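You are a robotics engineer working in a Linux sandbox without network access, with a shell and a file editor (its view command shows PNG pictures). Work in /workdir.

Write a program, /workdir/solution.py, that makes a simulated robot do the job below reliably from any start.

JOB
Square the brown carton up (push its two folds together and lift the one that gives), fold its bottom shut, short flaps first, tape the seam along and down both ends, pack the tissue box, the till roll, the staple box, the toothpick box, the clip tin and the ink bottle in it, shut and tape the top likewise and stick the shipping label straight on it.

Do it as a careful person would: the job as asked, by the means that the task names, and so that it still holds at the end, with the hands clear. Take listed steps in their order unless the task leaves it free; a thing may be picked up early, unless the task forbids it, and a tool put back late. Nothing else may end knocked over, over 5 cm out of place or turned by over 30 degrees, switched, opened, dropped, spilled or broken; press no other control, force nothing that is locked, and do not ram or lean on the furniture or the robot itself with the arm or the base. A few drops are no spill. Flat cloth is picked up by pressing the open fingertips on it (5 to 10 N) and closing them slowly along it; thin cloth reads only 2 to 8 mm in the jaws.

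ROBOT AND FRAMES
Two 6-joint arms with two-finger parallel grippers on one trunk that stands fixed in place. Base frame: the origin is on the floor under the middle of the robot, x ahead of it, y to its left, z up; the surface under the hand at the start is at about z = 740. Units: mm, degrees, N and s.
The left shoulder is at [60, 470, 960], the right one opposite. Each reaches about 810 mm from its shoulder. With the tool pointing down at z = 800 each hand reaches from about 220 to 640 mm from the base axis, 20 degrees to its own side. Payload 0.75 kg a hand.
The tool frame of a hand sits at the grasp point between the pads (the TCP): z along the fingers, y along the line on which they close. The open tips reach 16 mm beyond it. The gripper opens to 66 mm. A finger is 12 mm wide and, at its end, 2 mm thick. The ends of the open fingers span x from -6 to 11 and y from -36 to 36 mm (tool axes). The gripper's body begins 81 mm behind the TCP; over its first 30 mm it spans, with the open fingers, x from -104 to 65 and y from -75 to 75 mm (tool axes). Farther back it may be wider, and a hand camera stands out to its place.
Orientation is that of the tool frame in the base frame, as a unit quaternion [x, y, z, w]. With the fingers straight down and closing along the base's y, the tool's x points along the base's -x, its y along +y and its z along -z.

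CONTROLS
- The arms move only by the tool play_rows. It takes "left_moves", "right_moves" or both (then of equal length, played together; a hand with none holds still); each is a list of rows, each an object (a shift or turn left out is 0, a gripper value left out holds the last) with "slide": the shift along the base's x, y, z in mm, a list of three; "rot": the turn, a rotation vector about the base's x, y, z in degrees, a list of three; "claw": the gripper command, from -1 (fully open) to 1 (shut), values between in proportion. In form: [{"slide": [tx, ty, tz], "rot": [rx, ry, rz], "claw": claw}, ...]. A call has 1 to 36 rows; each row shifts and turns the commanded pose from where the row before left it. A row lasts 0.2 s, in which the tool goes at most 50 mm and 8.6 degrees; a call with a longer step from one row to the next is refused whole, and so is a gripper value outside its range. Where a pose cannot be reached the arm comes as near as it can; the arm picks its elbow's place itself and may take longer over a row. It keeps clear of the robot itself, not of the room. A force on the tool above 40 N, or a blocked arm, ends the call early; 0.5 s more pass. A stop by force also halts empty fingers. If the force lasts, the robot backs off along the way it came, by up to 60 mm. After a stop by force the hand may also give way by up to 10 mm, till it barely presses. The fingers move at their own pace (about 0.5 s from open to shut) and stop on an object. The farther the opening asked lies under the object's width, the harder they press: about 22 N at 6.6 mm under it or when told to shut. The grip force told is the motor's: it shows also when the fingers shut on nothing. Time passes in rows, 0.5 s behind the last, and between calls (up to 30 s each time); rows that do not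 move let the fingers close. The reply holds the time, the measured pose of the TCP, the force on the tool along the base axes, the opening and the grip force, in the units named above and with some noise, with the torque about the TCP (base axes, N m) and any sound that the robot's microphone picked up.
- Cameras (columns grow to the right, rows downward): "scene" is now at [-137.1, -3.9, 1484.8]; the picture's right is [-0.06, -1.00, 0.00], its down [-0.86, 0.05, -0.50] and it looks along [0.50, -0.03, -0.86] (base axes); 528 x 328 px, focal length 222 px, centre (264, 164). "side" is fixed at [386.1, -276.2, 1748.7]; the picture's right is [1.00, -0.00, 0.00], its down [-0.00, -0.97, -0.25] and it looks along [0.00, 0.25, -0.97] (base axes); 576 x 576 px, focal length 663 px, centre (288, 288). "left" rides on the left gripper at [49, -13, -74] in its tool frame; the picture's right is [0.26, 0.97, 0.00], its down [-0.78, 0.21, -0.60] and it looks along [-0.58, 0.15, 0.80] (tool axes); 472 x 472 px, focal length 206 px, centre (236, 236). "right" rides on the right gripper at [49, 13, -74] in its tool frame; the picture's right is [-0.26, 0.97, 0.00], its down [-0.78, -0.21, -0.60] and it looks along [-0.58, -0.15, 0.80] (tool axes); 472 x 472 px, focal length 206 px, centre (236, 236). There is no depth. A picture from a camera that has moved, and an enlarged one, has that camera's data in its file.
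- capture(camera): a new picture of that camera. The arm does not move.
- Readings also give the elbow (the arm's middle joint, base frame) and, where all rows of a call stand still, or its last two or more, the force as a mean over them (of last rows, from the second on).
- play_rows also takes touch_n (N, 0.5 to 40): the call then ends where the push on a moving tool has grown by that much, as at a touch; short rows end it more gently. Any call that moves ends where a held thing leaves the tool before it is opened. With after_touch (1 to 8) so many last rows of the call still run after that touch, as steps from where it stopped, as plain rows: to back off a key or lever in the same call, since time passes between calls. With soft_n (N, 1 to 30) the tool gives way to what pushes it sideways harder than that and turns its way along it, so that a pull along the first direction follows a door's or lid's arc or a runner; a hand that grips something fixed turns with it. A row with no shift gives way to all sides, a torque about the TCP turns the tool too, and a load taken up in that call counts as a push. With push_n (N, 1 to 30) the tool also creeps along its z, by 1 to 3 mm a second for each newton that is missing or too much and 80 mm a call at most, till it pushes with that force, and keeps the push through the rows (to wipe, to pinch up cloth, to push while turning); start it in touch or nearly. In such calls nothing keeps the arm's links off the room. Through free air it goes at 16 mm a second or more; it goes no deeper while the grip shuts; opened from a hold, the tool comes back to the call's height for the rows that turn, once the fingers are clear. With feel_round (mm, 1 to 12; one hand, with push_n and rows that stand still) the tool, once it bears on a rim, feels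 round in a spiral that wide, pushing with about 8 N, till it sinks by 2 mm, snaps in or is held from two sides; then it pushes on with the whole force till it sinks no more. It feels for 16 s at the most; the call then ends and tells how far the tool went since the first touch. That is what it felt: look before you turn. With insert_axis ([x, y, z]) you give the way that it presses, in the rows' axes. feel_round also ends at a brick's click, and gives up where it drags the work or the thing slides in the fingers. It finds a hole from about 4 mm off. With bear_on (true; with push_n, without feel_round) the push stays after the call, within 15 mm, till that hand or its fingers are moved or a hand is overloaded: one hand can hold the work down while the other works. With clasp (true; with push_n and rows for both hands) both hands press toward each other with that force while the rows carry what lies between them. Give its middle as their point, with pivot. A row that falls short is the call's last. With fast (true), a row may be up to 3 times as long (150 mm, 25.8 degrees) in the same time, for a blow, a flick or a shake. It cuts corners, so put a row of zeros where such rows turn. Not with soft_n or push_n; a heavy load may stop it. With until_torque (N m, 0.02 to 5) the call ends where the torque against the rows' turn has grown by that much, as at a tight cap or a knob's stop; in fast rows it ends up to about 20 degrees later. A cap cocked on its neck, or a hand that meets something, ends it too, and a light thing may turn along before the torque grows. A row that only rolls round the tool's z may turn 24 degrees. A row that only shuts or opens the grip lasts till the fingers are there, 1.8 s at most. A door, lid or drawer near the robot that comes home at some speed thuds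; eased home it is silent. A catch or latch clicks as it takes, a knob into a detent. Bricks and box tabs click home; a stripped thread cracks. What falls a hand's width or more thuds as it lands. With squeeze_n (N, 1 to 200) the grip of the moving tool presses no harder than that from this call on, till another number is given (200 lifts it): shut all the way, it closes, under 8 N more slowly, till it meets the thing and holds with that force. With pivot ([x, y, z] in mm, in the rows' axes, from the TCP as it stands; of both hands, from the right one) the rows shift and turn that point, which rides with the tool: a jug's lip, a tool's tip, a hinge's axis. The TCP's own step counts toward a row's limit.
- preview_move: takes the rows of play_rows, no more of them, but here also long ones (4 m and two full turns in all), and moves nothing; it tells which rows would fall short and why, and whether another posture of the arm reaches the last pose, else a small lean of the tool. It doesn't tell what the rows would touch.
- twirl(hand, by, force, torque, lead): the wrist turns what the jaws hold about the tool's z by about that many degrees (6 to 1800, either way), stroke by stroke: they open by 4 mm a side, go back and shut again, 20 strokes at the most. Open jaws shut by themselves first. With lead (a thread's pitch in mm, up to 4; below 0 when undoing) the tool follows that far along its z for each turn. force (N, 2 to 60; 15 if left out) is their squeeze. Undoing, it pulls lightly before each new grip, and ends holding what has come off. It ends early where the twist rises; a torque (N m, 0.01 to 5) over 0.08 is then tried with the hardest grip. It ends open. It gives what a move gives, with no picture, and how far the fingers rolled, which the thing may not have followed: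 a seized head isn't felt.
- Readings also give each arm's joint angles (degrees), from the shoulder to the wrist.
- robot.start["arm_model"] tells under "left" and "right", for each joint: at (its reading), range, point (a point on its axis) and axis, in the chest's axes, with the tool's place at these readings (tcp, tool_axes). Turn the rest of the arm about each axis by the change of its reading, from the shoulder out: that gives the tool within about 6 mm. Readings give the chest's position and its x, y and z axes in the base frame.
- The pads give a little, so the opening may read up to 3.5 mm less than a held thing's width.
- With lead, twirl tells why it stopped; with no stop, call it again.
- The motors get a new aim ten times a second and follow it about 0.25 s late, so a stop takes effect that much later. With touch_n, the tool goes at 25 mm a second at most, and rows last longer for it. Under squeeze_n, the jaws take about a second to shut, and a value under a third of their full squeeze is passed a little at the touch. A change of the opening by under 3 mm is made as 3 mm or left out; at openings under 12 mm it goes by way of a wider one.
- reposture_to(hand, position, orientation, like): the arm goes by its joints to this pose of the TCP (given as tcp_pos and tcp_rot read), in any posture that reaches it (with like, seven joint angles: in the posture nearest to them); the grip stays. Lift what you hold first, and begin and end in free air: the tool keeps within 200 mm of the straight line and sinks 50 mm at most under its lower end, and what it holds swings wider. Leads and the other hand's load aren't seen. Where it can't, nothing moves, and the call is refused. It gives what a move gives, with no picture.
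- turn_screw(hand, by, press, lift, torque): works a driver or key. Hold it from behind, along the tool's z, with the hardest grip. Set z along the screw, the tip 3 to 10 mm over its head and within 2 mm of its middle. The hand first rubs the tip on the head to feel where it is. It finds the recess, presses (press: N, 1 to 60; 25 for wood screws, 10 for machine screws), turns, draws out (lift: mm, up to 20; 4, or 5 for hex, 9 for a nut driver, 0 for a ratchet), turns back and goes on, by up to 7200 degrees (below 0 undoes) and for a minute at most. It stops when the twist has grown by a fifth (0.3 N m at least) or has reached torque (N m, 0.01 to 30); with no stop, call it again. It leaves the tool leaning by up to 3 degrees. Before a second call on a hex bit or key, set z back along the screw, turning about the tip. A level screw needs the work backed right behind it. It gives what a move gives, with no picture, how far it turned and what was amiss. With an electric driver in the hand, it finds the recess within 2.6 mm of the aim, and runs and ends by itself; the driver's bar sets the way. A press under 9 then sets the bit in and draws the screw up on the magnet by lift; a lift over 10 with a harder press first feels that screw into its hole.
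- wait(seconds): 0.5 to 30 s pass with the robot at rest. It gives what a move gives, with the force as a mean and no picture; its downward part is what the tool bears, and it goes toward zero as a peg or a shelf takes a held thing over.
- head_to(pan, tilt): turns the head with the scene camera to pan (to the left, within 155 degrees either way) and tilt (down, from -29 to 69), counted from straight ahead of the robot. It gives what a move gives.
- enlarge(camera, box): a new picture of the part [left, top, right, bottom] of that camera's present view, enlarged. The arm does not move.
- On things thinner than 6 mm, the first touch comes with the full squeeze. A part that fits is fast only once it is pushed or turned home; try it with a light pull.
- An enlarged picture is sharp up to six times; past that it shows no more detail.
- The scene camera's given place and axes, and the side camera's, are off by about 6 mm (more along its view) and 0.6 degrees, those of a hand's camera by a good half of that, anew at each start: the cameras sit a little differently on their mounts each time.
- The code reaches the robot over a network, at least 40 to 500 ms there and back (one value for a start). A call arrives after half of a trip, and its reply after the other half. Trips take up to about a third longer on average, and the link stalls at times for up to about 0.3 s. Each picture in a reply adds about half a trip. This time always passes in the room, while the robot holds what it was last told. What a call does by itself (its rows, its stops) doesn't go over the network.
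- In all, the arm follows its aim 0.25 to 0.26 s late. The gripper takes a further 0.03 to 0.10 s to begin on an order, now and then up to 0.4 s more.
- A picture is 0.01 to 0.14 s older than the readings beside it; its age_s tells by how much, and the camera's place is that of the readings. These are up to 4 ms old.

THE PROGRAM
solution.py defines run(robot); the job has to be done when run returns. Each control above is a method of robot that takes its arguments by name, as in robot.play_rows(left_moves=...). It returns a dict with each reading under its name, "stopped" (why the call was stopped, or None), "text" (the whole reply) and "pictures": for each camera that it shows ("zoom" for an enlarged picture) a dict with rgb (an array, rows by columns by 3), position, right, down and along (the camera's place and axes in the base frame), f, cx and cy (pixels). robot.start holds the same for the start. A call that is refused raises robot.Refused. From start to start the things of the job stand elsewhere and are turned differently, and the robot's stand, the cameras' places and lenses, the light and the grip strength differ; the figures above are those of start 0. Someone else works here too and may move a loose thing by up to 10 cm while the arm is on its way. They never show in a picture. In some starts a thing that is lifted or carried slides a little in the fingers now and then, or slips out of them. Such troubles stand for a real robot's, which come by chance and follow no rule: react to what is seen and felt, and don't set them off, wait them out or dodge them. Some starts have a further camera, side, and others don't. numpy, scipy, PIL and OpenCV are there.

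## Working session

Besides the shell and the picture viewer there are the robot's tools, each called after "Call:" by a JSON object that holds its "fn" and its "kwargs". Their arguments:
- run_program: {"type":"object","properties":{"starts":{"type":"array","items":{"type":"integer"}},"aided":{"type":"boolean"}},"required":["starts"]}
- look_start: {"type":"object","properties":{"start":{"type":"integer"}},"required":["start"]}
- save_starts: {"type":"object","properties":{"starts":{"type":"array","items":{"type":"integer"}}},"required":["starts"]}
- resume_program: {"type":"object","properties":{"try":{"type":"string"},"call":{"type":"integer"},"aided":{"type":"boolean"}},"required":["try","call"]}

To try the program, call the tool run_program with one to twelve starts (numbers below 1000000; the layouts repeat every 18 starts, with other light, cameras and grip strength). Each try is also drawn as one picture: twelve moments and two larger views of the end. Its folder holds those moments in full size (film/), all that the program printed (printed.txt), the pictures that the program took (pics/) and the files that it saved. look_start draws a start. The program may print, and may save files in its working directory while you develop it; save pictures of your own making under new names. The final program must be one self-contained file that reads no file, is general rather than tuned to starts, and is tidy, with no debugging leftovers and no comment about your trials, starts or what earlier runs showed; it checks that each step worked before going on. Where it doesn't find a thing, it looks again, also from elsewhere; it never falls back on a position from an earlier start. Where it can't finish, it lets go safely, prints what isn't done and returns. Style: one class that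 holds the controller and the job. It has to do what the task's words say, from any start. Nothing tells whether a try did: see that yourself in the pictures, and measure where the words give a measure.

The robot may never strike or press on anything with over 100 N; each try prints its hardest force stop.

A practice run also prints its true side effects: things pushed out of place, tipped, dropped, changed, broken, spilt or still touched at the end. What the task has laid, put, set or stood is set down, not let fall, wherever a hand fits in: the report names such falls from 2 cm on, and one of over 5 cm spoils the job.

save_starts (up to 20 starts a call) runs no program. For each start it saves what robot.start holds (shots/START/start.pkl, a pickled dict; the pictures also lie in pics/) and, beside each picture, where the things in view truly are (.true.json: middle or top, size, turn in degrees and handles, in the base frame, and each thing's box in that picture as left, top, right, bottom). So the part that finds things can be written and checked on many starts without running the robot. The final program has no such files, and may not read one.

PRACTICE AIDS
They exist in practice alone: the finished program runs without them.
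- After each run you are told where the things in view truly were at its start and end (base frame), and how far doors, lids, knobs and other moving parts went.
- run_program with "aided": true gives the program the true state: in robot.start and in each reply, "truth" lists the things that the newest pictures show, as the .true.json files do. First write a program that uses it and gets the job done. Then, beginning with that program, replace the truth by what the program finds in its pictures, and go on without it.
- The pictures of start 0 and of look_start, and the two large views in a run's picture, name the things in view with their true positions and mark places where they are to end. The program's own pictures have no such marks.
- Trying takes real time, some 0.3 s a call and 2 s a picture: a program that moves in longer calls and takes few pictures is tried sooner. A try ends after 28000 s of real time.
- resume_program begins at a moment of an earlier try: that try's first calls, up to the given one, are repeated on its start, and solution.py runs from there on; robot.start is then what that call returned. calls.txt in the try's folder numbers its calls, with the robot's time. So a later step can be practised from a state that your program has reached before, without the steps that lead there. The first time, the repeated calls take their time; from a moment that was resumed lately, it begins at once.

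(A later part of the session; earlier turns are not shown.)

```bash
cd /workdir && cat src/4_look.py src/5_square.py
```

```text
    # ---- looking ----

    def mounted(self, camera, view, q=None):
        """A view with its camera's place put right by the calibration."""
        if camera == "scene":
            return nudged(view, self.mount[camera])
        p, R = self.forward(camera, self.joints(camera) if q is None else q)
        return view._replace(p=p + R @ self.mount[camera][:3], R=R @ turn(self.mount[camera][3:]))

    def see(self, camera):
        return self.mounted(camera, view_of(self.call("capture", camera=camera)["pictures"][camera], self.gains.get(camera, 1)))

    def zoom(self, middle, reach):
        """An enlarged view from the head that shows so many mm above and below a point."""
        wide = nudged(self.wide, self.mount["scene"])
        size = 2 * wide.centre + 1
        half = size * min(0.5, wide.f * reach / ((middle - wide.p) @ wide.R[:, 2]) / size[1])
        at = np.clip(project(wide, middle), half, size - half)
        reply = self.call("enlarge", camera="scene", box=[int(round(c)) for c in (*(at - half), *(at + half))])
        return self.mounted("scene", view_of(reply["pictures"]["zoom"], self.gains["scene"]))

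    def eye_pose(self, h, eye, target, roll):
        """The tool pose in which the hand's camera sees a target from a place, clear of the fingers."""
        R = axes(target - eye, Rz(roll)[:, 0]) @ Rx(-12) @ turn(self.mount[h][3:]).T
        return eye - R @ self.mount[h][:3], R

    def glance(self, h, eye, target):
        ways = [(0, [pose], pose) for roll in range(0, 360, 30) for pose in [self.eye_pose(h, eye, target, roll)]]
        self.go(h, self.choose(h, "have a look", ways), 66)
        return self.see(h)

    def spot_carton(self):
        """Finds the flat carton from the head: its place and an enlarged view of it."""
        for pan, tilt in ((-10, 50), (-25, 45), (5, 45)):
            self.call("head_to", pan=pan, tilt=tilt)
            picture = self.call("capture", camera="scene")["pictures"]["scene"]
            self.gains["scene"] = balance(view_of(picture), level_grid((600, -100), 300, TABLE, 10) * (1, 2, 1))
            self.wide = view_of(picture, self.gains["scene"])
            place = find_flat_carton(self.wide)
            if place is not None:
                return place, self.zoom(vec(*place[:2], TABLE) + Rz(place[2])[:, 0] * SHORT, 190)
        raise Trouble("the flat carton is not to be seen")

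    def calibrate(self):
        """Finds the errors of the joints' readings and the cameras' mounts from views of the flat carton."""
        place, view = self.spot_carton()
        middle = vec(*place[:2], TABLE) + Rz(place[2])[:, 0] * SHORT
        self.things["sheet"] = [standing(middle[0] + 330, middle[1], 0, (200, 600, 400))]
        self.things["unseen"] = [standing(600, 0, 0, (900, 2000, 110))]
        sightings = [("scene", None, view, register(view, place))]
        dice = np.random.default_rng(1)
        for h in HANDS:
            postures = []
            for _ in range(3000):
                eye = middle + dice.uniform((-200, -50, 230), (30, 300, 380)) * (1, -side(h), 1)
                q = self.inverse(h, *self.eye_pose(h, eye, middle, dice.uniform(-180, 180)))
                if slack(q) > 12 and abs(q[3]) < 85 and abs(q[5]) < 130 and q[2] < 140 and self.room(h, [q])[0] > 30:
                    postures.append(q)
            if len(postures) < 10:
                raise Trouble(f"the {h} hand cannot look at the carton")
            spread, picked = np.array(postures) * (2, 1.5, 1, 1, 1.5, 0.5), [0]
            while len(picked) < 10:
                picked.append(cdist(spread, spread[picked]).min(1).argmax())
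            for q in sorted((postures[k] for k in picked), key=lambda q: q[5]):
                self.go(h, q)
                if h not in self.gains:
                    self.gains[h] = balance(self.see(h), level_grid(middle, 90, TABLE, 10), BROWN)
                view = self.see(h)
                sightings.append((h, self.joints(h) - self.zero[h], view, register(view, place)))
            self.park(h)
        del self.things["unseen"]
        self.adjust(place, [s for s in sightings if s[3]])

    def adjust(self, place, sightings):
        """Fits the calibration and the carton's place to the poses from which the cameras saw it."""
        if any(sum(s[0] == c for s in sightings) < n for c, n in (("scene", 1), ("left", 5), ("right", 5))):
            raise Trouble("the cameras do not show the flat carton well enough")
        given, pivot = dict(self.mount), vec(*place[:2], TABLE)
        play = {c: np.diag(vec(0.7, 0.7, 0.7, 0.2, 0.2, 0.2) ** 2) * (c != "scene") for c in given}
        weights = [np.linalg.cholesky(np.linalg.inv(spread + play[c])).T for c, _, _, (_, spread) in sightings]
        usual = np.r_[[50] * 3, [5] * 3, [0.5] * 3, ([1.2, 1, 1, 2.5, 2, 2.5] + [3] * 3 + [0.3] * 5) * 2]

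        def misses(x):
            self.mount["scene"] = x[3:9]
            for h, own in zip(HANDS, x[9:].reshape(2, -1)):
                self.zero[h], self.mount[h] = own[:6], given[h] + own[6:12]
                self.foot[h] = turn([own[12] + 0.45 * side(h), own[13] + 0.2, 0])
            out = [x / usual]
            for weight, (camera, q, view, (seen, _)) in zip(weights, sightings):
                view = self.mounted(camera, view, None if q is None else q + self.zero[camera])
                p, R = pivot + vec(*x[:2], 0) + Rz(x[2]) @ (seen.p - pivot), Rz(x[2]) @ seen.R
                out.append(weight @ np.r_[view.p - p, turn_of(view.R @ R.T)])
            return np.concatenate(out)

        x = least_squares(misses, np.zeros(37), loss="soft_l1", f_scale=2).x
        misses(x)
        self.flat = place + x[:3]
        self.box = lying(*self.flat)
        for h in HANDS:
            aim = self.aim[h]
            self.resync(h)
            self.aim[h] = aim

    def views(self, near, reach):
        """Views in which to look for a thing: where it should be, all over the table, and from the idle hands."""
        yield self.zoom(near, reach)
        for y in sorted((200, -150, -500), key=lambda y: abs(y - near[1])):
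            yield self.zoom(vec(470, y, TABLE + 50), 280)
        for h in HANDS:
            if np.abs(self.posture[h] - PARK).max() < 1:
                view = self.glance(h, vec(400, -260 * side(h), 1130), vec(470, -200 * side(h), TABLE))
                self.park(h)
                yield view

    def locate(self, name, view, shape, guesses, spread, tint=None):
        """The best fit of a thing's shape from some guesses. The other things and the arms may hide it."""
        solids = solids_of([b for other, bs in self.things.items() if other not in ("table", "sheet", name) for b in bs])
        balls = np.vstack([arm_balls(h, self.joints(h), self.foot[h], hand_balls(h, self.opening(h))) for h in HANDS])
        fits = (fit(view, shape, guess, spread, tint, (solids, balls)) for guess in guesses)
        return max(fits, key=first, default=(0.0, None))

    def seek(self, name, near, solids, foot, mark, colours, yaws):
        """The place of a thing that stands on the table and shows a colour at a mark."""
        for view in self.views(vec(*near[:2], MAT + 30), 170):
            tint = likeness(view, *colours)
            likely = [p for p in spots(view, tint, foot(*near[:2]) + mark[2]) if self.edge - 20 < p[0] < 760][:6]
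            guesses = [(*(p - Rz(yaw) @ mark)[:2], yaw) for p in likely for yaw in yaws]
            quality, place = self.locate(name, view, lambda x: at_place(solids, *x, foot(*x[:2])), guesses,
                                         (8, 8, 12 if len(yaws) > 1 else 0.01), tint)
            if quality > {"label": 0.6, "tape gun": 0.45}.get(name, 0.33):
                return place
        raise Trouble(f"the {name} is not to be seen")

    def floor(self, x, y):
        boards = [b for name, bs in self.things.items() if name.endswith("board") for b in bs]
        return MAT if not boards or gaps(np.array([(x, y, MAT - 4, 0)]), boards)[0] < 0 else TABLE

    def find_label(self):
        self.label = self.seek("label", self.label, [LABEL, FEEDER], lambda x, y: FEED, np.zeros(3), ["white"], range(0, 360, 30))
        x, y, _ = self.label + Rz(self.label[2]) @ (0, 27, 0)
        self.things["label"] = [standing(x, y, self.label[2], (120, 116, FEED - MAT), MAT), standing(*self.label, (76, 114, 1), FEED)]

    def find_gun(self):
        self.gun = self.seek("tape gun", self.gun, GUN, lambda x, y: MAT + 29, REEL + 24 * Z, ["red"], range(-180, 180, 30))
        self.things["tape gun"] = gun_blocks(vec(*self.gun[:2], MAT + 29), Rz(self.gun[2]))

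    def find_good(self, name):
        x, y, yaw = self.seek(name, self.goods[name], good_solids(name), self.floor, 0.7 * GOODS[name].size[2] * Z,
                              good_colours(name), [0] if is_round(name) else range(0, 180, 30))
        self.goods[name] = vec(x, y, yaw, self.floor(x, y))
        self.things[name] = good_blocks(name, *self.goods[name])

    def look_closer(self, h, name):
        """How far one of the goods is off its known place, as the hand over it sees it."""
        view, place = self.see(h), self.goods[name]
        quality, x = self.locate(name, view, lambda x: at_place(good_solids(name), *x), [place + (0, 0, 0, up) for up in (-5, 0, 5)],
                                 (5, 5, 0.01 if is_round(name) else 4, 3), likeness(view, *good_colours(name)))
        if quality < 0.27 or norm(x - place) > 18:
            raise Moved(f"the {name} has been moved")
        return x - place

    def find_board(self, name, near, size):
        view = self.zoom(vec(*near[:2], MAT), 220)
        _, place = self.locate(name, view, lambda x: at_place([slab(0, 0, *size, 0, MAT - TABLE)], *x, TABLE), [near],
                               (14, 14, 6), likeness(view, "card", "grey"))
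        self.things[name] = [standing(*place, (*size, MAT - TABLE))]

    def fit_box(self, view, box, shifts=(0,), turns=(0,), spread=(12, 12, 5, 5, 6)):
        guesses = [measures(box) + (*off, 0, 0, 0, 0, 0) for off in product(shifts, shifts, turns)]
        quality, x = self.locate("carton", view, lambda x: solids_of(panels(remeasured(box, *x))), guesses,
                                 (*spread[:4], *[0.01 if lies(box) else spread[4]] * 4), likeness(view, "card", "grey"))
        return quality, remeasured(box, *x)

    def find_box(self, *or_else):
        """Finds the carton as it is expected, or else in one of some other attitudes, and how its upper flaps stand."""
        for view in self.views(self.box.middle, 215):
            for shifts, turns, enough in (((-8, 8), [0], 0.55), (range(-100, 101, 50), (-25, 0, 25), 0.45)):
                quality, box = max((self.fit_box(view, box, shifts, turns) for box in (self.box, *or_else)), key=first)
                for k, fold in () if lies(box) else product((FRONT, BACK, RIGHT, LEFT), (0, 20, 38, 56, 88)):
                    if abs(fold - box.upper[k]) > 14:
                        other = self.fit_box(view, folded(box, k, fold), spread=(3, 3, 2, 2, 6))
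                        quality, box = other if other[0] > quality + 0.02 else (quality, box)
                if quality > enough:
                    self.box = box
                    return self.expect(*box.upper)
        raise Trouble("the carton is not to be seen")

    def find_flat(self, *corners):
        self.box = lying(*self.flat, self.box.corner)
        self.find_box(*(lying(*self.flat, corner) for corner in corners))
        self.flat = vec(*panels(self.box)[0][1][:2], heading(self.box.R[:, 0]))

    def make_sure(self, name, find):
        """Looks again at a thing that a hand is about to touch."""
        was = self.things[name]
        find()
        if np.median([norm(a[1] - b[1]) for a, b in zip(was, self.things[name])]) > 8:
            raise Moved(f"the {name} has been moved")

    def survey(self):
        """Finds the table's edge and all that stands beside the carton."""
        self.edge = table_edge(self.mounted("scene", self.wide), -170)
        self.label, self.gun = self.flat + (0, 300, 0), self.flat - (0, 380, 0)
        self.find_label()
        self.find_gun()
        self.gun_home, middle = self.gun, self.label - Rz(self.label[2]) @ (0, 80, 0)
        self.find_board("gun board", self.gun, (330, 150))
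        self.find_board("goods board", middle, (230, 340))
        for name in GOODS:
            self.goods[name] = middle - Rz(middle[2]) @ (0, 60, 0)
            self.find_good(name)

    # ---- squaring the carton up ----

    def others(self, *but):
        return [b for name, bs in self.things.items() if name not in ("table", "carton") + but for b in bs]

    def floor_room(self, points, place, *but):
        """The least level distance from some points, given in the axes of a place, to what stands on the table."""
        balls = carried(np.column_stack([points, np.zeros((len(points), 2))]), vec(*place[:2], TABLE), Rz(place[2]))
        return gaps(balls, [(R, middle, half + 500 * Z) for R, middle, half in self.others(*but)]).min()

    def lying_place(self, step, least, most, ahead=0):
        """The place, within some shifts of the lying carton, at which the hands fit best for a step of squaring up."""
        reach = LONG + 2 * SHORT * cos(step[0])
        rim = border((LONG + reach) / 2, 130) + ((reach - LONG) / 2, 0)
        hands = np.vstack([carried(hand_balls(h, 24), *pose) for h, pose in at_folds(np.zeros(3), *step[:4], 4).items()])

        def cost(place):
            nearest = min(place[0] + Rz(place[2])[0, :2] @ p for p in ((-LONG, -40), (LONG, -60), (reach, -40)))
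            tight = min(slack(self.inverse(h, *pose)) for h, pose in at_folds(place, *step[:4]).items())
            if nearest < self.edge or tight < 4:
                return np.inf
            rub = min(self.floor_room(rim, self.flat + (place - self.flat) * k) + 3 - (6 + step[0] / 6) * k ** 4
                      for k in np.linspace(0.2, 1, 5))
            room = gaps(carried(hands, vec(*place[:2], 0), Rz(place[2])), self.others()).min()
            return (max(0, 18 + step[0] / 6 - room) ** 2 + 3 * min(0, rub) ** 2 + max(0, 12 - tight) ** 2
                    + norm((place - self.flat) * (1, 1, 4)) / 10 + (max(0, ahead - place[0]) / 2) ** 2)

        dice = np.random.default_rng(2)
        best = (cost(self.flat) - 25, self.flat)
        for k in range(2500):
            shift = dice.uniform(least, most) if k < 1800 else best[1] - self.flat + dice.normal(0, (10, 4, 1.5))
            place = self.flat + np.clip(shift, least, most)
            best = min(best, (cost(place), place), key=first)
        if not np.isfinite(best[0]):
            raise Trouble("there is no place at which both hands reach the carton's folds")
        return best[1]

    def sliding(self, h, place, spots):
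        """Tool poses that keep a fingertip on a spot of the flat carton while it slides to a place."""
        ways = []
        for spot, tilt, aside in product(spots, (10, 25, 38, 50), range(-60, 61, 15)):
            on = [vec(*p[:2], TABLE + 8) + Rz(p[2]) @ vec(*spot, 0) for p in np.linspace(self.flat, place, 5)]
            C = Rz(heading(on[0] - shoulder(h)) + aside)
            poses = [tip_at(p, leaning(C[:, 0], tilt, C[:, 1]), HEEL) for p in on]
            ways.append((tilt / 10 + abs(aside) / 20 - spot[1] / 40, poses, poses))
        return self.choose(h, "the flat carton", ways, least=6, opening=8, touching=("table", "carton"))

    def slide_flat(self, place):
        """Presses the fingertips on the flat carton and draws it to a place; it takes both hands to turn it."""
        try:
            paths = {"left": self.sliding("left", place, [(-65, 0), (-80, -105), (-40, -105)])}
        except Trouble:
            paths = {}
            place = self.flat + 0.7 * (place - self.flat + (Rz(place[2]) - Rz(self.flat[2]))[:, 0] * SHORT) * (1, 1, 0)
        paths["right"] = self.sliding("right", place, [(90, 0), (90, -40)])
        for h in paths:
            self.go(h, moved(paths[h][0], 40 * Z), 8)
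        self.make_sure("carton", self.find_flat)
        self.follow({h: paths[h][:1] for h in paths}, step=10)
        for h in paths:
            self.push[h] = unit(paths[h][-1][0] - paths[h][0][0] - Z) * 2 - Z * 7
        self.stay(*paths)
        self.follow(paths, step=10, hold=1)
        self.follow({h: [moved(poses[-1], (poses[-1][0] - self.pose(h)[0]) * (1, 1, 0))] for h, poses in paths.items()}, step=6, hold=1)
        self.ease()
        self.follow({h: [moved(paths[h][-1], 60 * Z)] for h in paths})
        self.flat = place

    def squeeze(self, place, corner, lift, left_tilt, right_tilt, force):
        """Pushes the folds together till the carton's corner has that angle."""
        u = Rz(place[2])[:, 0]
        self.push = {"left": u * min(force, 12) - Z * (3 + force / 2) * (lift == 0), "right": -u * force}
        poses = at_folds(place, corner, lift, left_tilt, right_tilt)
        poses["left"] = moved(poses["left"], self.ground * Z)
        self.follow({h: [poses[h]] for h in HANDS}, step=4 if corner < 20 else 7)

    def span(self):
        return norm(self.tip("right") - self.tip("left"))

    def prise_open(self, higher):
        """Pushes the flat carton's folds together and lifts the right one; tells whether the carton gave."""
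        u = Rz(self.flat[2])[:, 0]
        beside = at_folds(self.flat, *SQUARING[0][:4], off=6)
        self.point = {h: TOE for h in HANDS}
        for h in HANDS:
            self.go(h, moved(beside[h], 70 * Z), 24)
        self.make_sure("carton", self.find_box)
        self.follow({h: [moved(beside[h], 16 * Z)] for h in HANDS}, step=15)
        self.settle(*HANDS)
        self.follow({"left": [moved(beside["left"], 4 * Z)], "right": [beside["right"]]}, step=5)
        self.touch_down(*HANDS)
        self.ground = (self.goal["left"][0] - beside["left"][0])[2]
        self.shift("right", Z * higher)
        self.settle("right", within=0.8)
        self.shift("right", -u * 16, step=4)
        self.push = {"left": u * 4 - Z * 6, "right": -u * 4}
        self.stay(*HANDS)
        flat, start = self.span(), dict(self.goal)
        self.flat[:2] += (u * ((self.tip("left") - vec(*self.flat[:2], 0)) @ u + LONG + 1))[:2]
        if abs(flat - 370) < 12:
            self.push = {"left": u * 10 - Z * 8, "right": -u * 10}
            self.stay(*HANDS)
            for step in SQUARING[1:5]:
                self.squeeze(self.flat, *step)
            if 12 < flat - self.span() < 36:
                return True
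            self.follow({h: [start[h]] for h in HANDS}, step=8)
        self.ease()
        self.follow({h: [moved(beside[h], 4 * Z), moved(beside[h], 90 * Z)] for h in HANDS}, step=15)
        return False

    def overbend(self):
        """Squeezes the opened carton past square and lets it spring back."""
        u, end = Rz(self.flat[2])[:, 0], self.lying_place(EASING[-1], (-30, -80, 0), (80, 0, 0), ahead=400)
        for step in SQUARING[5:]:
            self.flat = self.flat - u * 6 * (step[0] > 100)
            self.squeeze(self.flat, *step)
        for step, place in zip(EASING, np.linspace(self.flat, end, len(EASING))):
            self.squeeze(place, *step)
        self.follow({"left": [moved(self.goal["left"], 10 * Z - 14 * u)], "right": [moved(self.goal["right"], 60 * u)]}, step=7)
        self.shift("left", 110 * Z - 30 * u)
        self.things["carton"] = panels(lying(*end, 78))
        self.park(*HANDS)
        self.flat, self.box = end, lying(*end, 78)

    def stand_up(self, spot):
        """Takes the open carton by a long flap and stands it at a place."""
        box, ways = self.box, []
        high = HINGE[FRONT] + (BOARD / 2 if min(box.lower) > 80 else FLAP)
        start = measures(box)[:3]
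        spot[2] = start[2] + wrap(spot[2] - start[2], 180)
        boxes = []
        for roll, part in STANDING:
            x, y, yaw = start + (spot - start) * part
            boxes.append(box._replace(middle=vec(x, y, box.middle[2]), R=Rz(yaw)))
            if lies(box):
                boxes[-1] = Box(vec(x, y, TABLE + 82 * cos(roll) + high * sin(roll)), Rz(yaw) @ Rx(90 - roll),
                                box.corner, (roll / 5 - 18,) * 4, box.lower)
        for along, slant, flip in product((-40, 0, 40), range(-48, 49, 8), (1, -1)):
            poses = [pinching(step, BACK, along, 48, slant, flip) for step in boxes]
            poses = [backed(poses[0], 50)] + poses + [backed(poses[-1], 60)]
            ways.append((abs(along) / 8 + abs(slant) / 16, poses, poses))
        poses = self.choose("right", "a flap of the carton", ways, opening=60, touching=("carton",))
        self.go("right", poses[0], 60)
        self.settle("right", within=3)
        self.make_sure("carton", self.find_box)
        self.move("right", *poses[1], step=12)
        if self.grip("right", 0) > 0.8:
            self.follow({"right": poses[2:-1]}, step=15, hold=1)
            self.box = boxes[-1]
        self.grip("right", 36)
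        self.move("right", *backed(self.goal["right"], 60), step=15)
        self.find_box(box)

    def work_place(self, best=FOLDING_PLACE):
        """The free place for the standing carton that is nearest to the one at which the hands work best."""
        rated = []
        for x, y in product(range(320, 520, 5), range(-420, -80, 5)):
            room = self.floor_room(border(108, 83), (x, y, best[2]))
            rated.append((abs(x - best[0]) + abs(y - best[1]) + 30 * max(0, 35 - room) + 3 * max(0, self.edge + 115 - x), x, y))
        return vec(*min(rated)[1:], best[2])

    def place_flat(self):
        for near_enough in (9, 9, 12, 16, 20):
            place = self.lying_place(SQUARING[0], (-220, -80, -15), (40, 80, 35))
            if norm((place - self.flat) * (1, 1, 3)) < near_enough:
                break
            self.slide_flat(place)
            self.find_flat()

    def stand_at(self, best):
        for _ in range(4):
            with suppress(Moved):
                self.stand_up(self.work_place(best))
            if not lies(self.box):
                return
        raise Trouble("the carton does not stand")

    def square_up(self):
        self.find_flat()
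        for higher in (0.5, 2, 0, 3, 1, 2, 0, 4):
            with suppress(Moved):
                self.place_flat()
                if self.prise_open(higher):
                    self.overbend()
            self.find_flat(2, 20, 50)
            if self.box.corner > 60:
                return self.stand_at(FOLDING_PLACE)
        raise Trouble("the flat carton does not give")
```

```bash
cd /workdir && cat src/6_fold.py src/7_tape.py
```

```text
    # ---- folding the flaps ----

    def on_top(self, along, across, up=0.0):
        """A point counted from the middle of the carton's shut top."""
        return self.box.middle + self.box.R @ vec(along, across, HINGE[FRONT] + BOARD + up)

    def behind_flap(self, k, along, out, fold):
        p, F = on_flap(self.box, k, along, out, fold)
        return p - 3 * F[:, 1]

    def expect(self, *upper):
        self.box = self.box._replace(upper=upper)
        self.things["carton"] = panels(self.box) + [b for name in self.packed for b in good_blocks(name, *self.berth(name))]

    def bend(self, k, folds, place):
        """Pinches a flap, slides the carton by it to a place and leads the flap through some folds."""
        box, ways = self.box._replace(middle=vec(*place[:2], self.box.middle[2]), R=Rz(place[2]), corner=90.0), []
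        for along, slant, flip in product((-20, 0, 20), range(-40, 41, 8), (1, -1)):
            poses = [pinching(self.box, k, along, out, slant, flip) for out in (95, 55)]
            poses += [pinching(box, k, along, 55, slant, flip, fold) for fold in folds]
            poses.append(pinching(box, k, along, 95, slant, flip, folds[-1]))
            ways.append((abs(along) / 10 + abs(slant) / 8, poses, poses))
        poses = self.choose("right", "a flap", ways, opening=8, touching=("carton",), least=-6)
        self.go("right", poses[0], 36)
        self.settle("right", within=3)
        self.make_sure("carton", self.find_box)
        self.move("right", *poses[1], step=15)
        way_out = poses[0]
        if self.grip("right", 0) > 0.8:
            way_out = poses[-1]
            self.follow({"right": poses[2:-1]}, step=10)
            self.box = folded(box, k, folds[-1])
        self.grip("right", 24)
        self.move("right", *way_out, step=15)
        self.find_box()

    def crease(self):
        """Bends the short flaps in between the long ones, which holds the carton square."""
        for k in (LEFT, RIGHT) * 3:
            if self.box.upper[k] < 14:
                with suppress(Moved):
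                    self.bend(k, (15, 35, 56, 28), self.work_place())

    def bring(self, best):
        """Slides the standing carton to its place for some work, unless it is there."""
        for _ in range(4):
            place = self.work_place(best)
            if norm((measures(self.box)[:3] - place) * (1, 1, 3)) < 22:
                break
            with suppress(Moved):
                self.bend(LEFT, [self.box.upper[LEFT]], place)

    def fold_short_flaps(self):
        """Each hand folds a short flap; the right hand's open jaws then hold both down."""
        (u, v, _), now = self.box.R.T, self.box.upper
        self.point = {h: vec(0, 0, TIP) for h in HANDS}
        self.box = self.box._replace(corner=90.0)
        self.expect(now[FRONT], 106, now[BACK], 106)
        right = [tip_at(self.behind_flap(RIGHT, 0, 58 + fold / 8, fold), axes(-Z, -u), (0, -34, TIP))
                 for fold in (now[RIGHT] - 14, *np.maximum(now[RIGHT], (30, 55, 64, 72, 78, 92, 104)))]
        ways = []
        for tilt, off, flip in product((35, 40, 45, 50), (0, 10, 20), (1, -1)):
            poses = [tip_at(self.behind_flap(LEFT, 0, 60 - fold / 5.5, fold), Rz(off) @ leaning(u, tilt, flip * v))
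                     for fold in (now[LEFT] - 14, *np.maximum(now[LEFT], (30, 58, 80, 95, 106, 106, 106)))]
            ways.append((tilt / 3 + off / 3, poses, poses))
        left = self.choose("left", "the left short flap", ways, opening=16, touching=("carton",), least=-3,
                           others=[self.inverse("right", *pose) for pose in right])
        self.expect(*now)
        self.go("right", moved(right[0], 50 * Z), 66)
        self.go("left", backed(left[0], 30), 16)
        self.make_sure("carton", self.find_box)
        self.follow({"left": left[:1], "right": right[:1]}, step=15)
        self.settle(*HANDS, within=2.5)
        self.follow({"left": left[1:], "right": right[1:]}, step=8)
        self.expect(now[FRONT], 104, now[BACK], 104)
        self.shift("left", 60 * Z - 70 * u, step=15)

    def fold_long_flaps(self):
        """The left hand bends the near flap over the short ones; the right hand folds the far one and presses both down."""
        (u, v, _), now = self.box.R.T, self.box.upper
        self.expect(90, 90, now[BACK], 90)
        ways = []
        for slant, along, flip in product((54, 58, 62, 66, 70), (-55, -65), (1, -1)):
            poses = [pinching(self.box, FRONT, along, 55, slant, flip, fold) for fold in (now[FRONT], 15, 30, 45, 58)]
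            ways.append((abs(slant - 58) / 3, poses, poses))
        left = self.choose("left", "the near long flap", ways, opening=4, touching=("carton",), least=-3)
        self.expect(*now)
        self.go("left", moved(left[0], 45 * Z - 20 * u), 30)
        self.settle("left", within=2.5)
        self.move("left", *left[0], step=12)
        self.grip("left", 0)
        self.push["left"] = -7 * Z
        self.follow({"left": left[1:]}, step=8)
        self.expect(58, 88, now[BACK], 88)
        self.shift("right", 125 * Z + 15 * u)
        R = leaning(-u, 20, v)
        right = [tip_at(self.behind_flap(BACK, along, 68, fold), R, (0, 34, TIP))
                 for along, fold in ((15, now[BACK] - 14), (15, 10), (15, 30), (-10, 50), (-40, 66))]
        self.follow({"right": [moved(right[0], 40 * Z), right[0]]})
        self.push["left"] = 2 * v - 7 * Z
        self.follow({"left": left[-1:] * 4, "right": right[1:]}, step=8)
        self.ease()
        self.grip("left", 16)
        self.move("left", *backed(left[-1], 80), step=15)
        self.push["right"] = -12 * Z
        self.move("right", *tip_at(self.on_top(55, 0, 2), R), step=8)
        self.expect(90, 90, 90, 90)

    def shut(self):
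        if max(self.box.lower) < 45:
            self.crease()
        for _ in range(3):
            self.bring(FOLDING_PLACE)
            with suppress(Moved):
                self.fold_short_flaps()
                break
        self.find_box()
        self.fold_long_flaps()
        self.find_box()

    # ---- taping ----

    def taping(self, along, across, up, lean):
        """The gun's pose with its roller at a place by the seam and its handle leaning ahead."""
        u, v, _ = self.box.R.T
        R = axes(v, Z * sin(lean) - u * cos(lean))
        return self.on_top(along, across, up) - R @ ROLLER, R

    def hold_flap(self):
        """The left hand holds the near flap down, out of the gun's way; tells at what angle to hold the gun."""
        guns = [self.taping(*step[:4]) for step in PASSING + TAPING + CUTTING[:4]]
        ways = [(-angle / 4, [holding_gun(*gun, angle, 15) for gun in guns], angle) for angle in range(-55, -19, 5)]
        angle = self.choose("right", "tape the seam", ways, touching=("carton",), others=[PARK], opening=22)
        beside = [self.posture["right"]] + [self.inverse("right", *holding_gun(*gun, angle, 15)) for gun in guns[::2]]
        self.things["taping"], ways = [block for gun in guns for block in gun_blocks(*gun)], []
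        for off, tilt, roll in product(range(20, 71, 10), range(40, 66, 5), range(0, 360, 30)):
            pose = tip_at(self.on_top(-30, -54, 3), self.box.R @ Rz(off) @ leaning(X, tilt, Y) @ Rz(roll))
            ways.append((off / 10 + tilt / 5, [pose] * len(beside), pose))
        pose = self.choose("left", "hold the carton", ways, want=15, opening=6, touching=("carton",), others=beside)
        del self.things["taping"]
        self.go("left", moved(pose, 30 * Z), 6)
        self.settle("left", within=2)
        self.move("left", *pose, step=8)
        self.push["left"] = -13 * Z
        self.stay("left")
        self.leave_seam("right")
        return angle

    def leave_seam(self, h):
        if self.push[h].any():
            self.ease(h)
            self.move(h, *backed(moved(self.goal[h], 25 * Z), 30))

    def raising(self, place, tilts, *grasp):
        """The tool poses that hold the lying gun by its handle and raise it on its nose."""
        p, R = vec(*place[:2], TABLE + 37), Rz(place[2])
        return [holding_gun(p + R @ (NOSE - Ry(rise) @ NOSE), R @ Ry(rise), 90 - rise - tilt, *grasp)
                for rise, tilt in zip(range(0, 61, 10), np.linspace(*tilts, 7))]

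    def carry_gun(self, p, R):
        """Takes the tool to have this pose in the gun's axes."""
        self.held["right"], self.point["right"] = carried(GUN_BALLS, -p @ R, R.T), (ROLLER - p) @ R
        self.load["right"], self.grasp = (GUN_WEIGHT * Z, (GUN_MIDDLE - p) @ R), (p, R)

    def holding(self, p, G, give=0.0):
        """The tool pose that has the held gun at p, G, if it gives by some degrees in the jaws."""
        return p + G @ (GRIP + Rz(give) @ (self.grasp[0] - GRIP)), G @ Rz(give) @ self.grasp[1]

    def pinch(self):
        """Where the jaws hold the gun, in its axes, and the fingers' angle to its handle."""
        return self.grasp[0] + 3 * self.grasp[1][:, 2], -heading(self.grasp[1][::2, 2])

    def find_grasp(self):
        """Looks how the gun sits in the hand."""
        (tcp, R), (p, S) = self.pose("right"), self.grasp

        def gun(x):
            G = R @ S.T @ turn(x[3:])
            return tcp + R @ S.T @ (GRIP - p) + G @ (x[:3] - GRIP), G

        view = self.zoom(gun(np.zeros(6))[0], 150)
        for guesses in (np.outer((-4, 0, 4), np.eye(6)[5]), product((-20, 0, 20), [0], [0], (-14, 0, 14), range(-30, 31, 10), [0])):
            quality, x = self.locate("tape gun", view, lambda x: posed(GUN, *gun(x)), guesses, (4, 3, 3, 3, 3, 2))
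            if quality > 0.45:
                p, G = gun(x)
                return self.carry_gun((tcp - p) @ G, G.T @ R)
        raise Trouble("the tape gun is not in the hand")

    def hang_gun(self, tilts, angle=0):
        """Tilts the hand step by step till the gun's weight has swung it to an angle to the fingers."""
        ways = []
        for x, spin in product((400, 460, 520), (0, 20, 35, 50)):
            poses = [(vec(x, np.clip(self.gun[1], -560, -480), 1080), Rz(spin) @ leaning(X, tilt, Y)) for tilt in tilts]
            ways.append((spin / 10 + norm(poses[0][0] - self.goal["right"][0]) / 20, poses, poses))
        for tilt, pose in zip(tilts, self.choose("right", "hang the gun", ways, touching=("table", "gun board", "sheet"))):
            self.move("right", *pose, step=15, swing=3)
            at, now = self.pinch()
            self.carry_gun(*tip_at(at, Ry(np.clip(now + tilt, -30, 30) - now - tilt) @ self.grasp[1], (0, 0, 3)))
            self.find_grasp()
            if self.pinch()[1] < angle + 2:
                break

    def take_gun(self, angle):
        ways = []
        for tilts in product((0, 10, 20), (15, 30)):
            poses = self.raising(self.gun, tilts)
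            poses.append(moved(poses[-1], (-30, 0, 70)))
            ways.append((sum(tilts) / 5, poses, poses))
        poses = self.choose("right", "the tape gun", ways, opening=60, touching=("tape gun", "table", "gun board"))
        self.go("right", backed(poses[0], 50), 60)
        self.settle("right", within=3)
        self.make_sure("tape gun", self.find_gun)
        self.move("right", *poses[0], step=12)
        self.settle("right")
        if not 17 < self.grip("right", 0) < 26:
            self.grip("right", 60)
            self.move("right", *backed(poses[0], 70))
            self.find_gun()
            raise Moved("the fingers miss the tape gun's handle")
        del self.things["tape gun"]
        self.carry_gun(*holding_gun(np.zeros(3), np.eye(3), 15))
        self.follow({"right": poses[1:]}, step=14)
        self.hang_gun(range(18 - angle, 49 - angle, 5), angle)

    def put_gun_back(self):
        self.hang_gun([-15])
        (ahead, _, high), angle = self.pinch()[0] - GRIP, self.pinch()[1]
        poses = self.raising(self.gun_home, (10, 30 - angle), -ahead, high - 7)[::-1]
        self.move("right", *moved(poses[0], 25 * Z), step=15, swing=3)
        self.settle("right", within=3)
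        self.held["right"], self.load["right"], self.point["right"] = np.zeros((0, 4)), np.zeros((2, 3)), vec(0, 0, TIP)
        self.follow({"right": poses}, step=10, swing=3, hold=1)
        self.settle("right")
        self.grip("right", 60)
        self.move("right", *backed(poses[-1], 70), step=15)
        self.find_gun()

    def roll(self, along, across, up, lean, ahead, down):
        """Rolls the gun to a place, pushing ahead or down, and looks where it has got to; tells what was heard."""
        push, (p, G) = vec(ahead, 0, -down), self.taping(along, across, up, lean)
        self.push["right"], give = self.box.R @ push, -ahead * cos(lean - 8) * 1.6
        more = 90 - heading(self.grasp[1][:, 1]) if self.give and not give else give - self.give
        pose = self.holding(p + self.box.R @ (self.felt * (push != 0) + self.steer), G, more)
        if self.move("right", *pose, step=5 if push.any() else 8, swing=1.2 if push.any() else 2):
            raise Trouble("the tape gun was stopped")
        heard = str(self.last.get("heard"))
        behind = (pose[0] + pose[1] @ self.point["right"] - self.tip("right")) @ self.box.R - self.steer
        self.steer, self.give = np.clip(self.steer + 0.6 * behind, -15, 15) * (push == 0), give
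        self.find_grasp()
        self.felt = np.clip((self.tip("right") - self.on_top(along, across, up)) @ self.box.R, -8, 8) * (push != 0)
        return heard

    def tape_seam(self):
        """Rolls the tape up the left end, along the seam and down the right end, and cuts it."""
        self.go("right", self.holding(*self.taping(*PASSING[0][:4])))
        for steps in (PASSING[1:3], PASSING[3:]):
            self.settle("right", within=2)
            self.find_grasp()
            self.follow({"right": [self.holding(*self.taping(*step[:4])) for step in steps]}, step=18)
        self.settle("right", within=1)
        self.find_grasp()
        self.felt, self.steer, self.give = np.zeros(3), np.zeros(3), 0
        for step in TAPING:
            self.roll(*step)
        for step in CUTTING:
            if self.roll(*step).endswith("snap"):
                break
        self.ease("right")
        self.follow({"right": [moved(self.goal["right"], self.box.R @ by) for by in ((35, 0, 10), (80, 0, 60))]})

    def bare_length(self):
        """How many mm of the seam and of the ends' upper parts show no tape."""
        bare = 0
        for out in (0, -1, 1):
            if out:
                h, marks = HANDS[out > 0], [self.on_top(out * (LONG + BOARD), 0, -down) for down in range(12, 41, 2)]
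                view = self.glance(h, self.on_top(out * 220, -40, 90), marks[-1])
                self.park(h)
            else:
                view, marks = self.zoom(self.on_top(0, 0), 130), [self.on_top(along, 0) for along in range(-100, 101, 2)]
            across = np.array(marks)[:, None] + np.outer(range(-40, 41, 2), self.box.R[:, 1])
            shades = np.log(sample(view.rgb, project(view, across)) + 3)
            contrast = np.linalg.norm(shades[:, 12:29].mean(1) - shades[:, np.r_[:5, -5:0]].mean(1), axis=1)
            print('tape', out, ''.join(str(min(9, int(20 * s))) for s in contrast[::2])); self.dump('tape', view=view, marks=across)
            bare += 2 * (contrast < 0.1).sum()
        return bare

    def tape(self):
        for _ in range(1):
            angle = self.hold_flap()
            self.attempt(self.take_gun, angle)
            self.find_box(self.box._replace(upper=(90, 90, 52, 90)))
            self.tape_seam()
            self.expect(90, 90, 90, 90)
            self.leave_seam("left")
            self.put_gun_back()
            self.park(*HANDS)
            self.find_box()
            if self.bare_length() < 10:
                return
```

```bash
cd /workdir && cat src/8_pack.py src/9_label.py full.py e.py b.sh l.sh ck.sh dry.sh
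```

```text
    # ---- turning the carton over and packing it ----

    def lay_down(self):
        """Clasps the carton's ends and rolls it onto its back wall; the left fingertips are the pivot."""
        box, frames, paths = self.box, [], {}
        for roll, lift in ((0, 0), (0, 18), *((roll, 22) for roll in range(15, 91, 15)), (90, 0)):
            middle = box.middle + np.maximum(0, (420, self.gun[1] + 322, 0) - box.middle) * roll / 90
            frames.append((vec(*middle[:2], TABLE + 131 * cos(roll) + 84 * sin(roll) + lift), box.R @ Rx(-roll)))
        for h, opening, rolls in (("left", 0, (0, -20)), ("right", 48, (-6, 4))):
            out, ways = side(h) * X, []
            for roll, lean in product(rolls, (78, 84)):
                R = Rx(roll) @ leaning(-out, lean, -side(h) * Y)
                poses = [tip_at(middle + B @ (out * (LONG + BOARD + 1) + (0, -45, 10)), (B if opening else box.R) @ R)
                         for middle, B in frames]
                poses = [backed(poses[0], 20), *poses, backed(poses[-1], 20)]
                ways.append((-lean, poses, poses))
            del self.things["carton"]
            paths[h] = self.choose(h, "clasp the carton", ways, opening=opening)
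            self.expect(*box.upper)
            self.go(h, paths[h][0], opening)
        self.settle(*HANDS, within=2)
        self.make_sure("carton", self.find_box)
        self.follow({h: paths[h][1:2] for h in HANDS}, step=6)
        self.push = {h: -side(h) * box.R[:, 0] * 8 for h in HANDS}
        self.stay(*HANDS)
        self.follow({h: paths[h][2:-1] for h in HANDS}, step=10, swing=4, hold=1)
        self.ease()
        self.follow({h: paths[h][-1:] for h in HANDS}, step=8)
        self.box = Box(frames[-1][0], box.R @ Rx(90), lower=(90,) * 4)
        self.expect(0, 0, 0, 0)
        self.park(*HANDS)
        self.find_box(box)

    def turn_over(self):
        for _ in range(4):
            with suppress(Moved):
                self.lay_down()
            if lies(self.box):
                return self.stand_at(PACKING_PLACE)
        raise Trouble("the carton does not turn over")

    def grasps(self, name, place, slew=0):
        """A thing's place with each yaw at which the jaws can take it, or slew it round a little, and the cost of that."""
        if is_round(name):
            return [(0, place + (0, 0, spin, 0)) for spin in range(0, 360, 20)]
        return [(abs(off) * 2, place + (0, 0, spin + off, 0)) for spin in (0, 180) for off in {-slew, 0, slew}]

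    def carry(self, h, name, ends, tilts, rise, slew=0):
        """Takes one of the goods to one of some places, each (cost, place); tells whether it got there."""
        good, jaws = GOODS[name], min(66, GOODS[name].width + 26)
        shape, ways = self.things.pop(name), []
        where = dict(want=14, least=3, touching=("table", "goods board"))
        for tilt in tilts:
            takes = [(cost, [take, moved(take, 85 * Z)], (place, take))
                     for cost, place in self.grasps(name, self.goods[name], slew) for take in [taking(name, *place, tilt)]]
            puts = [(cost, [moved(put, rise), put], (place, put)) for cost, place in ends for put in [taking(name, *place, tilt)]]
            a, take = self.rate(h, takes, opening=jaws, **where)
            b, put = self.rate(h, puts if take else [], opening=good.width + 9, **where)
            ways.append((a + b + abs(tilt) / 5, take, put, tilt))
        self.things[name] = shape
        cost, *way = min(ways, key=first)
        if cost == np.inf:
            raise NoWay(f"the {h} hand finds no way to carry the {name}")
        (start, take), (end, put), tilt = way
        self.go(h, moved(take, 60 * Z), jaws)
        self.move(h, *moved(take, 40 * Z), step=15)
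        start = start + self.look_closer(h, name)
        take = taking(name, *start, tilt)
        self.move(h, *moved(take, 24 * Z), step=15)
        self.settle(h)
        self.move(h, *take, step=9)
        self.settle(h, within=2.5)
        arrived = abs(self.grip(h, 0, squeeze_n=10) + 1 - good.width) < 5
        if arrived:
            del self.things[name]
            self.held[h] = carried(good_balls(name, *start), -take[0] @ take[1], take[1].T)
            self.move(h, *moved(take, 85 * Z), step=15)
            self.go(h, moved(put, rise))
            self.settle(h, within=3)
            self.move(h, *moved(put, 22 * Z), step=15)
            self.settle(h)
            self.move(h, *put, step=6)
            self.goods[name], self.things[name], self.held[h] = end, good_blocks(name, *end), np.zeros((0, 4))
        self.grip(h, good.width + 9 if arrived else jaws, squeeze_n=200)
        self.shift(h, rise if arrived else 60 * Z, step=15)
        return arrived

    def pass_on(self, name):
        """The left hand sets one of the goods down beside the carton, where the right hand reaches it."""
        good, spots = GOODS[name], []
        for along, across in product(range(-170, -261, -15), range(-150, 61, 30)):
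            x, y, _ = self.on_top(along, across)
            if x > self.edge + 60 and self.floor_room([(0, 0)], (x, y, 0), name) > good.size[0] / 2 + 15:
                for yaw in range(0, 360, 20):
                    qs = [self.inverse("right", *taking(name, x, y, yaw, TABLE + up, STOWING_TILT)) for up in (0, 85)]
                    if min(map(slack, qs)) > 4:
                        room = self.room("right", qs, 66, ("table", name)).min()
                        spots.append((max(0, 25 - room) ** 2 / 5 + max(0, 20 - slack(qs[0])), vec(x, y, yaw, TABLE)))
        if is_round(name):
            spots = {tuple(spot[:2]): (cost, spot) for cost, spot in sorted(spots, key=lambda c: -c[0])}.values()
        ends = [(cost, end) for cost, spot in spots if cost < 80 for _, end in self.grasps(name, spot)]
        return self.carry("left", name, ends, (-25, -12, 0, 15, 30, 40, 48), 70 * Z, 0.7 * (66 - good.width))

    def swivel(self, name):
        """Pushes one end of a box that lies across the left arm's reach, so that it turns."""
        (x, y, yaw, foot), (a, b, c), ways = self.goods[name], GOODS[name].size, []
        across = abs(wrap(yaw - heading(vec(x, y, 0) - shoulder("left")), 180)) > 58 and not is_round(name)
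        for spin, end, tilt in product((90, -90), (1, -1), (30, 38, 46)) if across else ():
            C, R = Rz(yaw + spin), Rz(yaw + spin + 20 * end) @ leaning(X, tilt, Y)
            poses = [tip_at(vec(x, y, foot + c - 13) + C @ (ahead - b / 2, end * (a / 2 - 8), up), R)
                     for ahead, up in ((-16, 60), (-16, 0), (24, 0), (10, 60))]
            ways.append((tilt / 5, poses + [taking(name, x, y, yaw + spin + 30 * end, foot, 44)], (poses, end)))
        poses, end = self.choose("left", f"turn the {name}", ways, least=3, opening=0, touching=(name, "goods board", "table"))
        self.go("left", poses[0], 0)
        self.settle("left")
        self.follow({"left": poses[1:]}, step=6)
        self.goods[name] = vec(x, y, yaw - 45 * end, foot)

    def berth(self, name):
        (along, across, yaw), on = GOODS[name].berth, GOODS[name].on
        return vec(*self.on_top(along, across)[:2], heading(self.box.R[:, 0]) + yaw, TABLE + 2 * BOARD + (GOODS[on].size[2] if on else 0))

    def stow(self, name):
        if self.carry("right", name, [(0, self.berth(name))], [STOWING_TILT], Z * (TABLE + 205 - self.berth(name)[3])):
            self.packed.append(name)
            del self.things[name]

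    def pack_next(self):
        """Stows the next of the goods, or else does what brings that nearer."""
        name, *later = (name for name in GOODS if name not in self.packed)
        later.sort(key=lambda other: norm((self.goods[other] - self.goods[name])[:2]))
        steps = [(self.stow, name), (self.pass_on, name), (self.swivel, name)]
        for step, thing in steps + [(self.pass_on, other) for other in later]:
            with suppress(NoWay):
                return step(thing)
        raise Trouble(f"no hand reaches the {name}")

    def pack(self):
        for _ in range(30):
            self.park(*HANDS)
            self.find_box()
            if len(self.packed) == len(GOODS):
                return
            self.bring(PACKING_PLACE)
            for name in GOODS.keys() - self.packed:
                self.find_good(name)
            with suppress(Moved):
                self.pack_next()
        raise Trouble("the goods do not stay in the fingers")

    # ---- the label ----

    def plan_label(self):
        """The left hand's poses for peeling and for laying the label, and the label's place on a long flap."""
        start, ways = vec(*self.label[:2], FEED) + Rz(self.label[2]) @ (0, PINCH - 57, 0), []
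        for skew, flip in product(range(-70, 71, 5), (1, -1)):
            peels, lays = [], []
            for dip in (15, 20, 25):
                pose = tip_at(start, leaning(Rz(self.label[2] + skew) @ Y, 90 - dip, flip * Z))
                poses = [backed(pose, 35), pose] + [moved(pose, Rz(self.label[2]) @ by) for by in PEELING]
                peels.append((abs(dip - 15), poses, poses))
            for spin, along, across in product((-90, 90), (0, -12, -24, -36), (-40, 40)):
                p, R = self.on_top(along, across), self.box.R @ Rz(spin)
                poses = [tip_at(p + R @ (0, *at), R @ Rx(-20) @ axes(Rz(skew) @ Y, flip * Z)) for at in LAYING]
                lays.append((across / 20 - along / 6, poses + [backed(poses[-1], 45)], (poses, p, R)))
            a, peel = self.rate("left", peels, want=14, least=2, opening=20, touching=("label",))
            b, lay = self.rate("left", lays, want=14, least=2, opening=12, touching=("carton",))
            ways.append((a + b + (skew / 12) ** 2, peel, lay))
        cost, peel, lay = min(ways, key=first)
        if cost == np.inf:
            raise NoWay("the left hand finds no way to bring the label to the carton")
        return peel, *lay

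    def find_held_label(self, p, R):
        """How far the label in the left hand is beside its place on the carton and turned from it, as the right hand sees it."""
        view, tip = self.see("right"), self.tip("left")
        quality, x = self.locate("carton", view, lambda x: drooping(tip, R, *x), [(0, 0, yaw, 30, 34, 38) for yaw in range(-24, 25, 8)],
                                 (4, 4, 4, 5, 6, 8), likeness(view, "white", "card"))
        if quality < 0.4:
            raise Moved("the label is not in the hand")
        box = self.fit_box(view, self.box, spread=(4, 4, 0.01, 0.01, 0.01))[1]
        print('held label', round(quality, 2), x, box.middle - self.box.middle); self.dump('label', view=view, tip=tip, R=R, x=x, box=tuple(box))
        return (tip - p + self.box.middle - box.middle) @ R[:, 0] + x[0], x[2]

    def dab(self, pose):
        self.move("right", *moved(pose, 14 * Z), step=15)
        self.move("right", *pose, step=5)
        self.push["right"] = -8 * Z
        self.stay("right", hold=2)

    def stick_label(self):
        self.find_label()
        self.find_box()
        peel, lay, p, R = self.plan_label()
        self.go("left", peel[0], 20)
        self.settle("left")
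        self.make_sure("label", self.find_label)
        self.move("left", *peel[1], step=8)
        self.settle("left")
        self.grip("left", 0)
        self.follow({"left": peel[2:]}, step=10)
        self.held["left"] = carried(np.array([(x, y, -0.7 * y, 16) for x in (-25, 25) for y in (25, 50, 75)]),
                                    vec(0, 0, TIP), lay[0][1].T @ R)
        self.go("left", lay[0])
        self.settle("left")
        self.held["left"], ways = np.zeros((0, 4)), []
        for tilt, flip in product(range(-40, 41, 8), (1, -1)):
            S = leaning(-R[:, 1], tilt, -flip * R[:, 0])
            poses = [tip_at(p + R @ at, S) for at in ((0, 58, 110), (0, 38, 0))]
            ways.append((abs(tilt - 20) / 4 - 10 * flip, poses, poses))
        over, press = self.choose("right", "the label", ways, opening=40, touching=("carton",))
        self.go("right", over, 40)
        aside, yaw = self.find_held_label(p, R)
        lay = [tip_at(tcp + S[:, 2] * TIP - aside * R[:, 0], Rz(-yaw) @ S) for tcp, S in lay]
        self.move("left", *lay[0])
        self.settle("left", within=1)
        self.follow({"left": lay[1:]}, step=5)
        self.dab(press)
        self.grip("left", 12)
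        self.follow({"left": [backed(lay[-1], 45), moved(backed(lay[-1], 70), 60 * Z)]}, step=8)
        for back in (38, 76):
            self.ease()
            self.shift("right", 14 * Z)
            self.dab(moved(press, -back * R[:, 1]))
        self.leave_seam("right")
        self.park(*HANDS)

    # ---- the job ----

    def attempt(self, step, *args):
        """Takes a step; and again if the thing that it is about has moved."""
        for _ in range(3):
            with suppress(Moved):
                return step(*args)
        return step(*args)

    def get_bearings(self):
        self.swing_to({h: PARK for h in HANDS})
        self.calibrate()
        self.survey()

    def label_box(self):
        self.attempt(self.stick_label)
def run(robot):
    b=Dev(robot,STATE)
    S=['get_bearings','square_up','shut','tape','turn_over','pack','shut','tape','label_box']
    for k in range(b.__dict__.get('stage',0),len(S)):
        b.stage=k
        if k: b.save(S[k])
        getattr(b,S[k])()
    b.peek('scene',b.on_top(0,0),130); print('ALL DONE')
def look(s):
    s.call('capture',camera='scene'); T=true_box(s.reply['truth'],s.box); s.show(f'{I((T.middle-s.box.middle)@s.box.R)} {I(turn_of(s.box.R.T@T.R))} {I(T.upper)} arms {apart(*(s.balls(h,s.joints(h)) for h in HANDS)):.0f}',C=s.box.R)
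def run(robot):
    b=Dev(robot,STATE); b.find_box(); stepwise(look); b.fold_long_flaps()
#!/bin/bash
# b.sh exp.py [checkpoint.pkl]
cd /workdir; cat src/[0-9]*.py src/dev.py > solution.py
if [ -n "$2" ]; then echo "STATE='$(base64 -w0 $2)'" >> solution.py; else echo "STATE=None" >> solution.py; fi
cat $1 >> solution.py
cat >> solution.py <<'EOT'
_run=run
def run(robot):
    try: _run(robot)
    except Exception as e:
        print('CRASH',repr(e),[(f.name,f.lineno) for f in traceback.extract_tb(e.__traceback__)][2:])
    robot.head_to(pan=120,tilt=-20)
EOT
python3 -m py_compile solution.py
#!/bin/bash
# l.sh RUN [tail]
grep -v "^\[[0-9]*\] -\?[0-9.]* [0-9]* -\?[0-9]* [0-9]* " /workdir/runs/$1/log.txt | grep -v "^\[[45][0-9]\] .* moved" | sed 's/  */ /g; s/\[ /[/g; s/ TRUE.*//; s/CHECKPOINT/CK/' | cut -c1-200 | tail -${2:-100}
#!/bin/bash
python3 -c "
import pickle
open('/workdir/out/ck.pkl','wb').write(pickle.load(open('/workdir/runs/$1.pkl','rb'))['state'])"
#!/bin/bash
cd /workdir; export OMP_NUM_THREADS=1
python3 tools/t3.py 0,2,4,6,8,10,12,14,16 "$@" > /tmp/o0 2>&1 & python3 tools/t3.py 1,3,5,7,9,11,13,15,17 "$@" > /tmp/o1 2>&1; wait; cat /tmp/o0 /tmp/o1 | sort -s -n -k1,1
```

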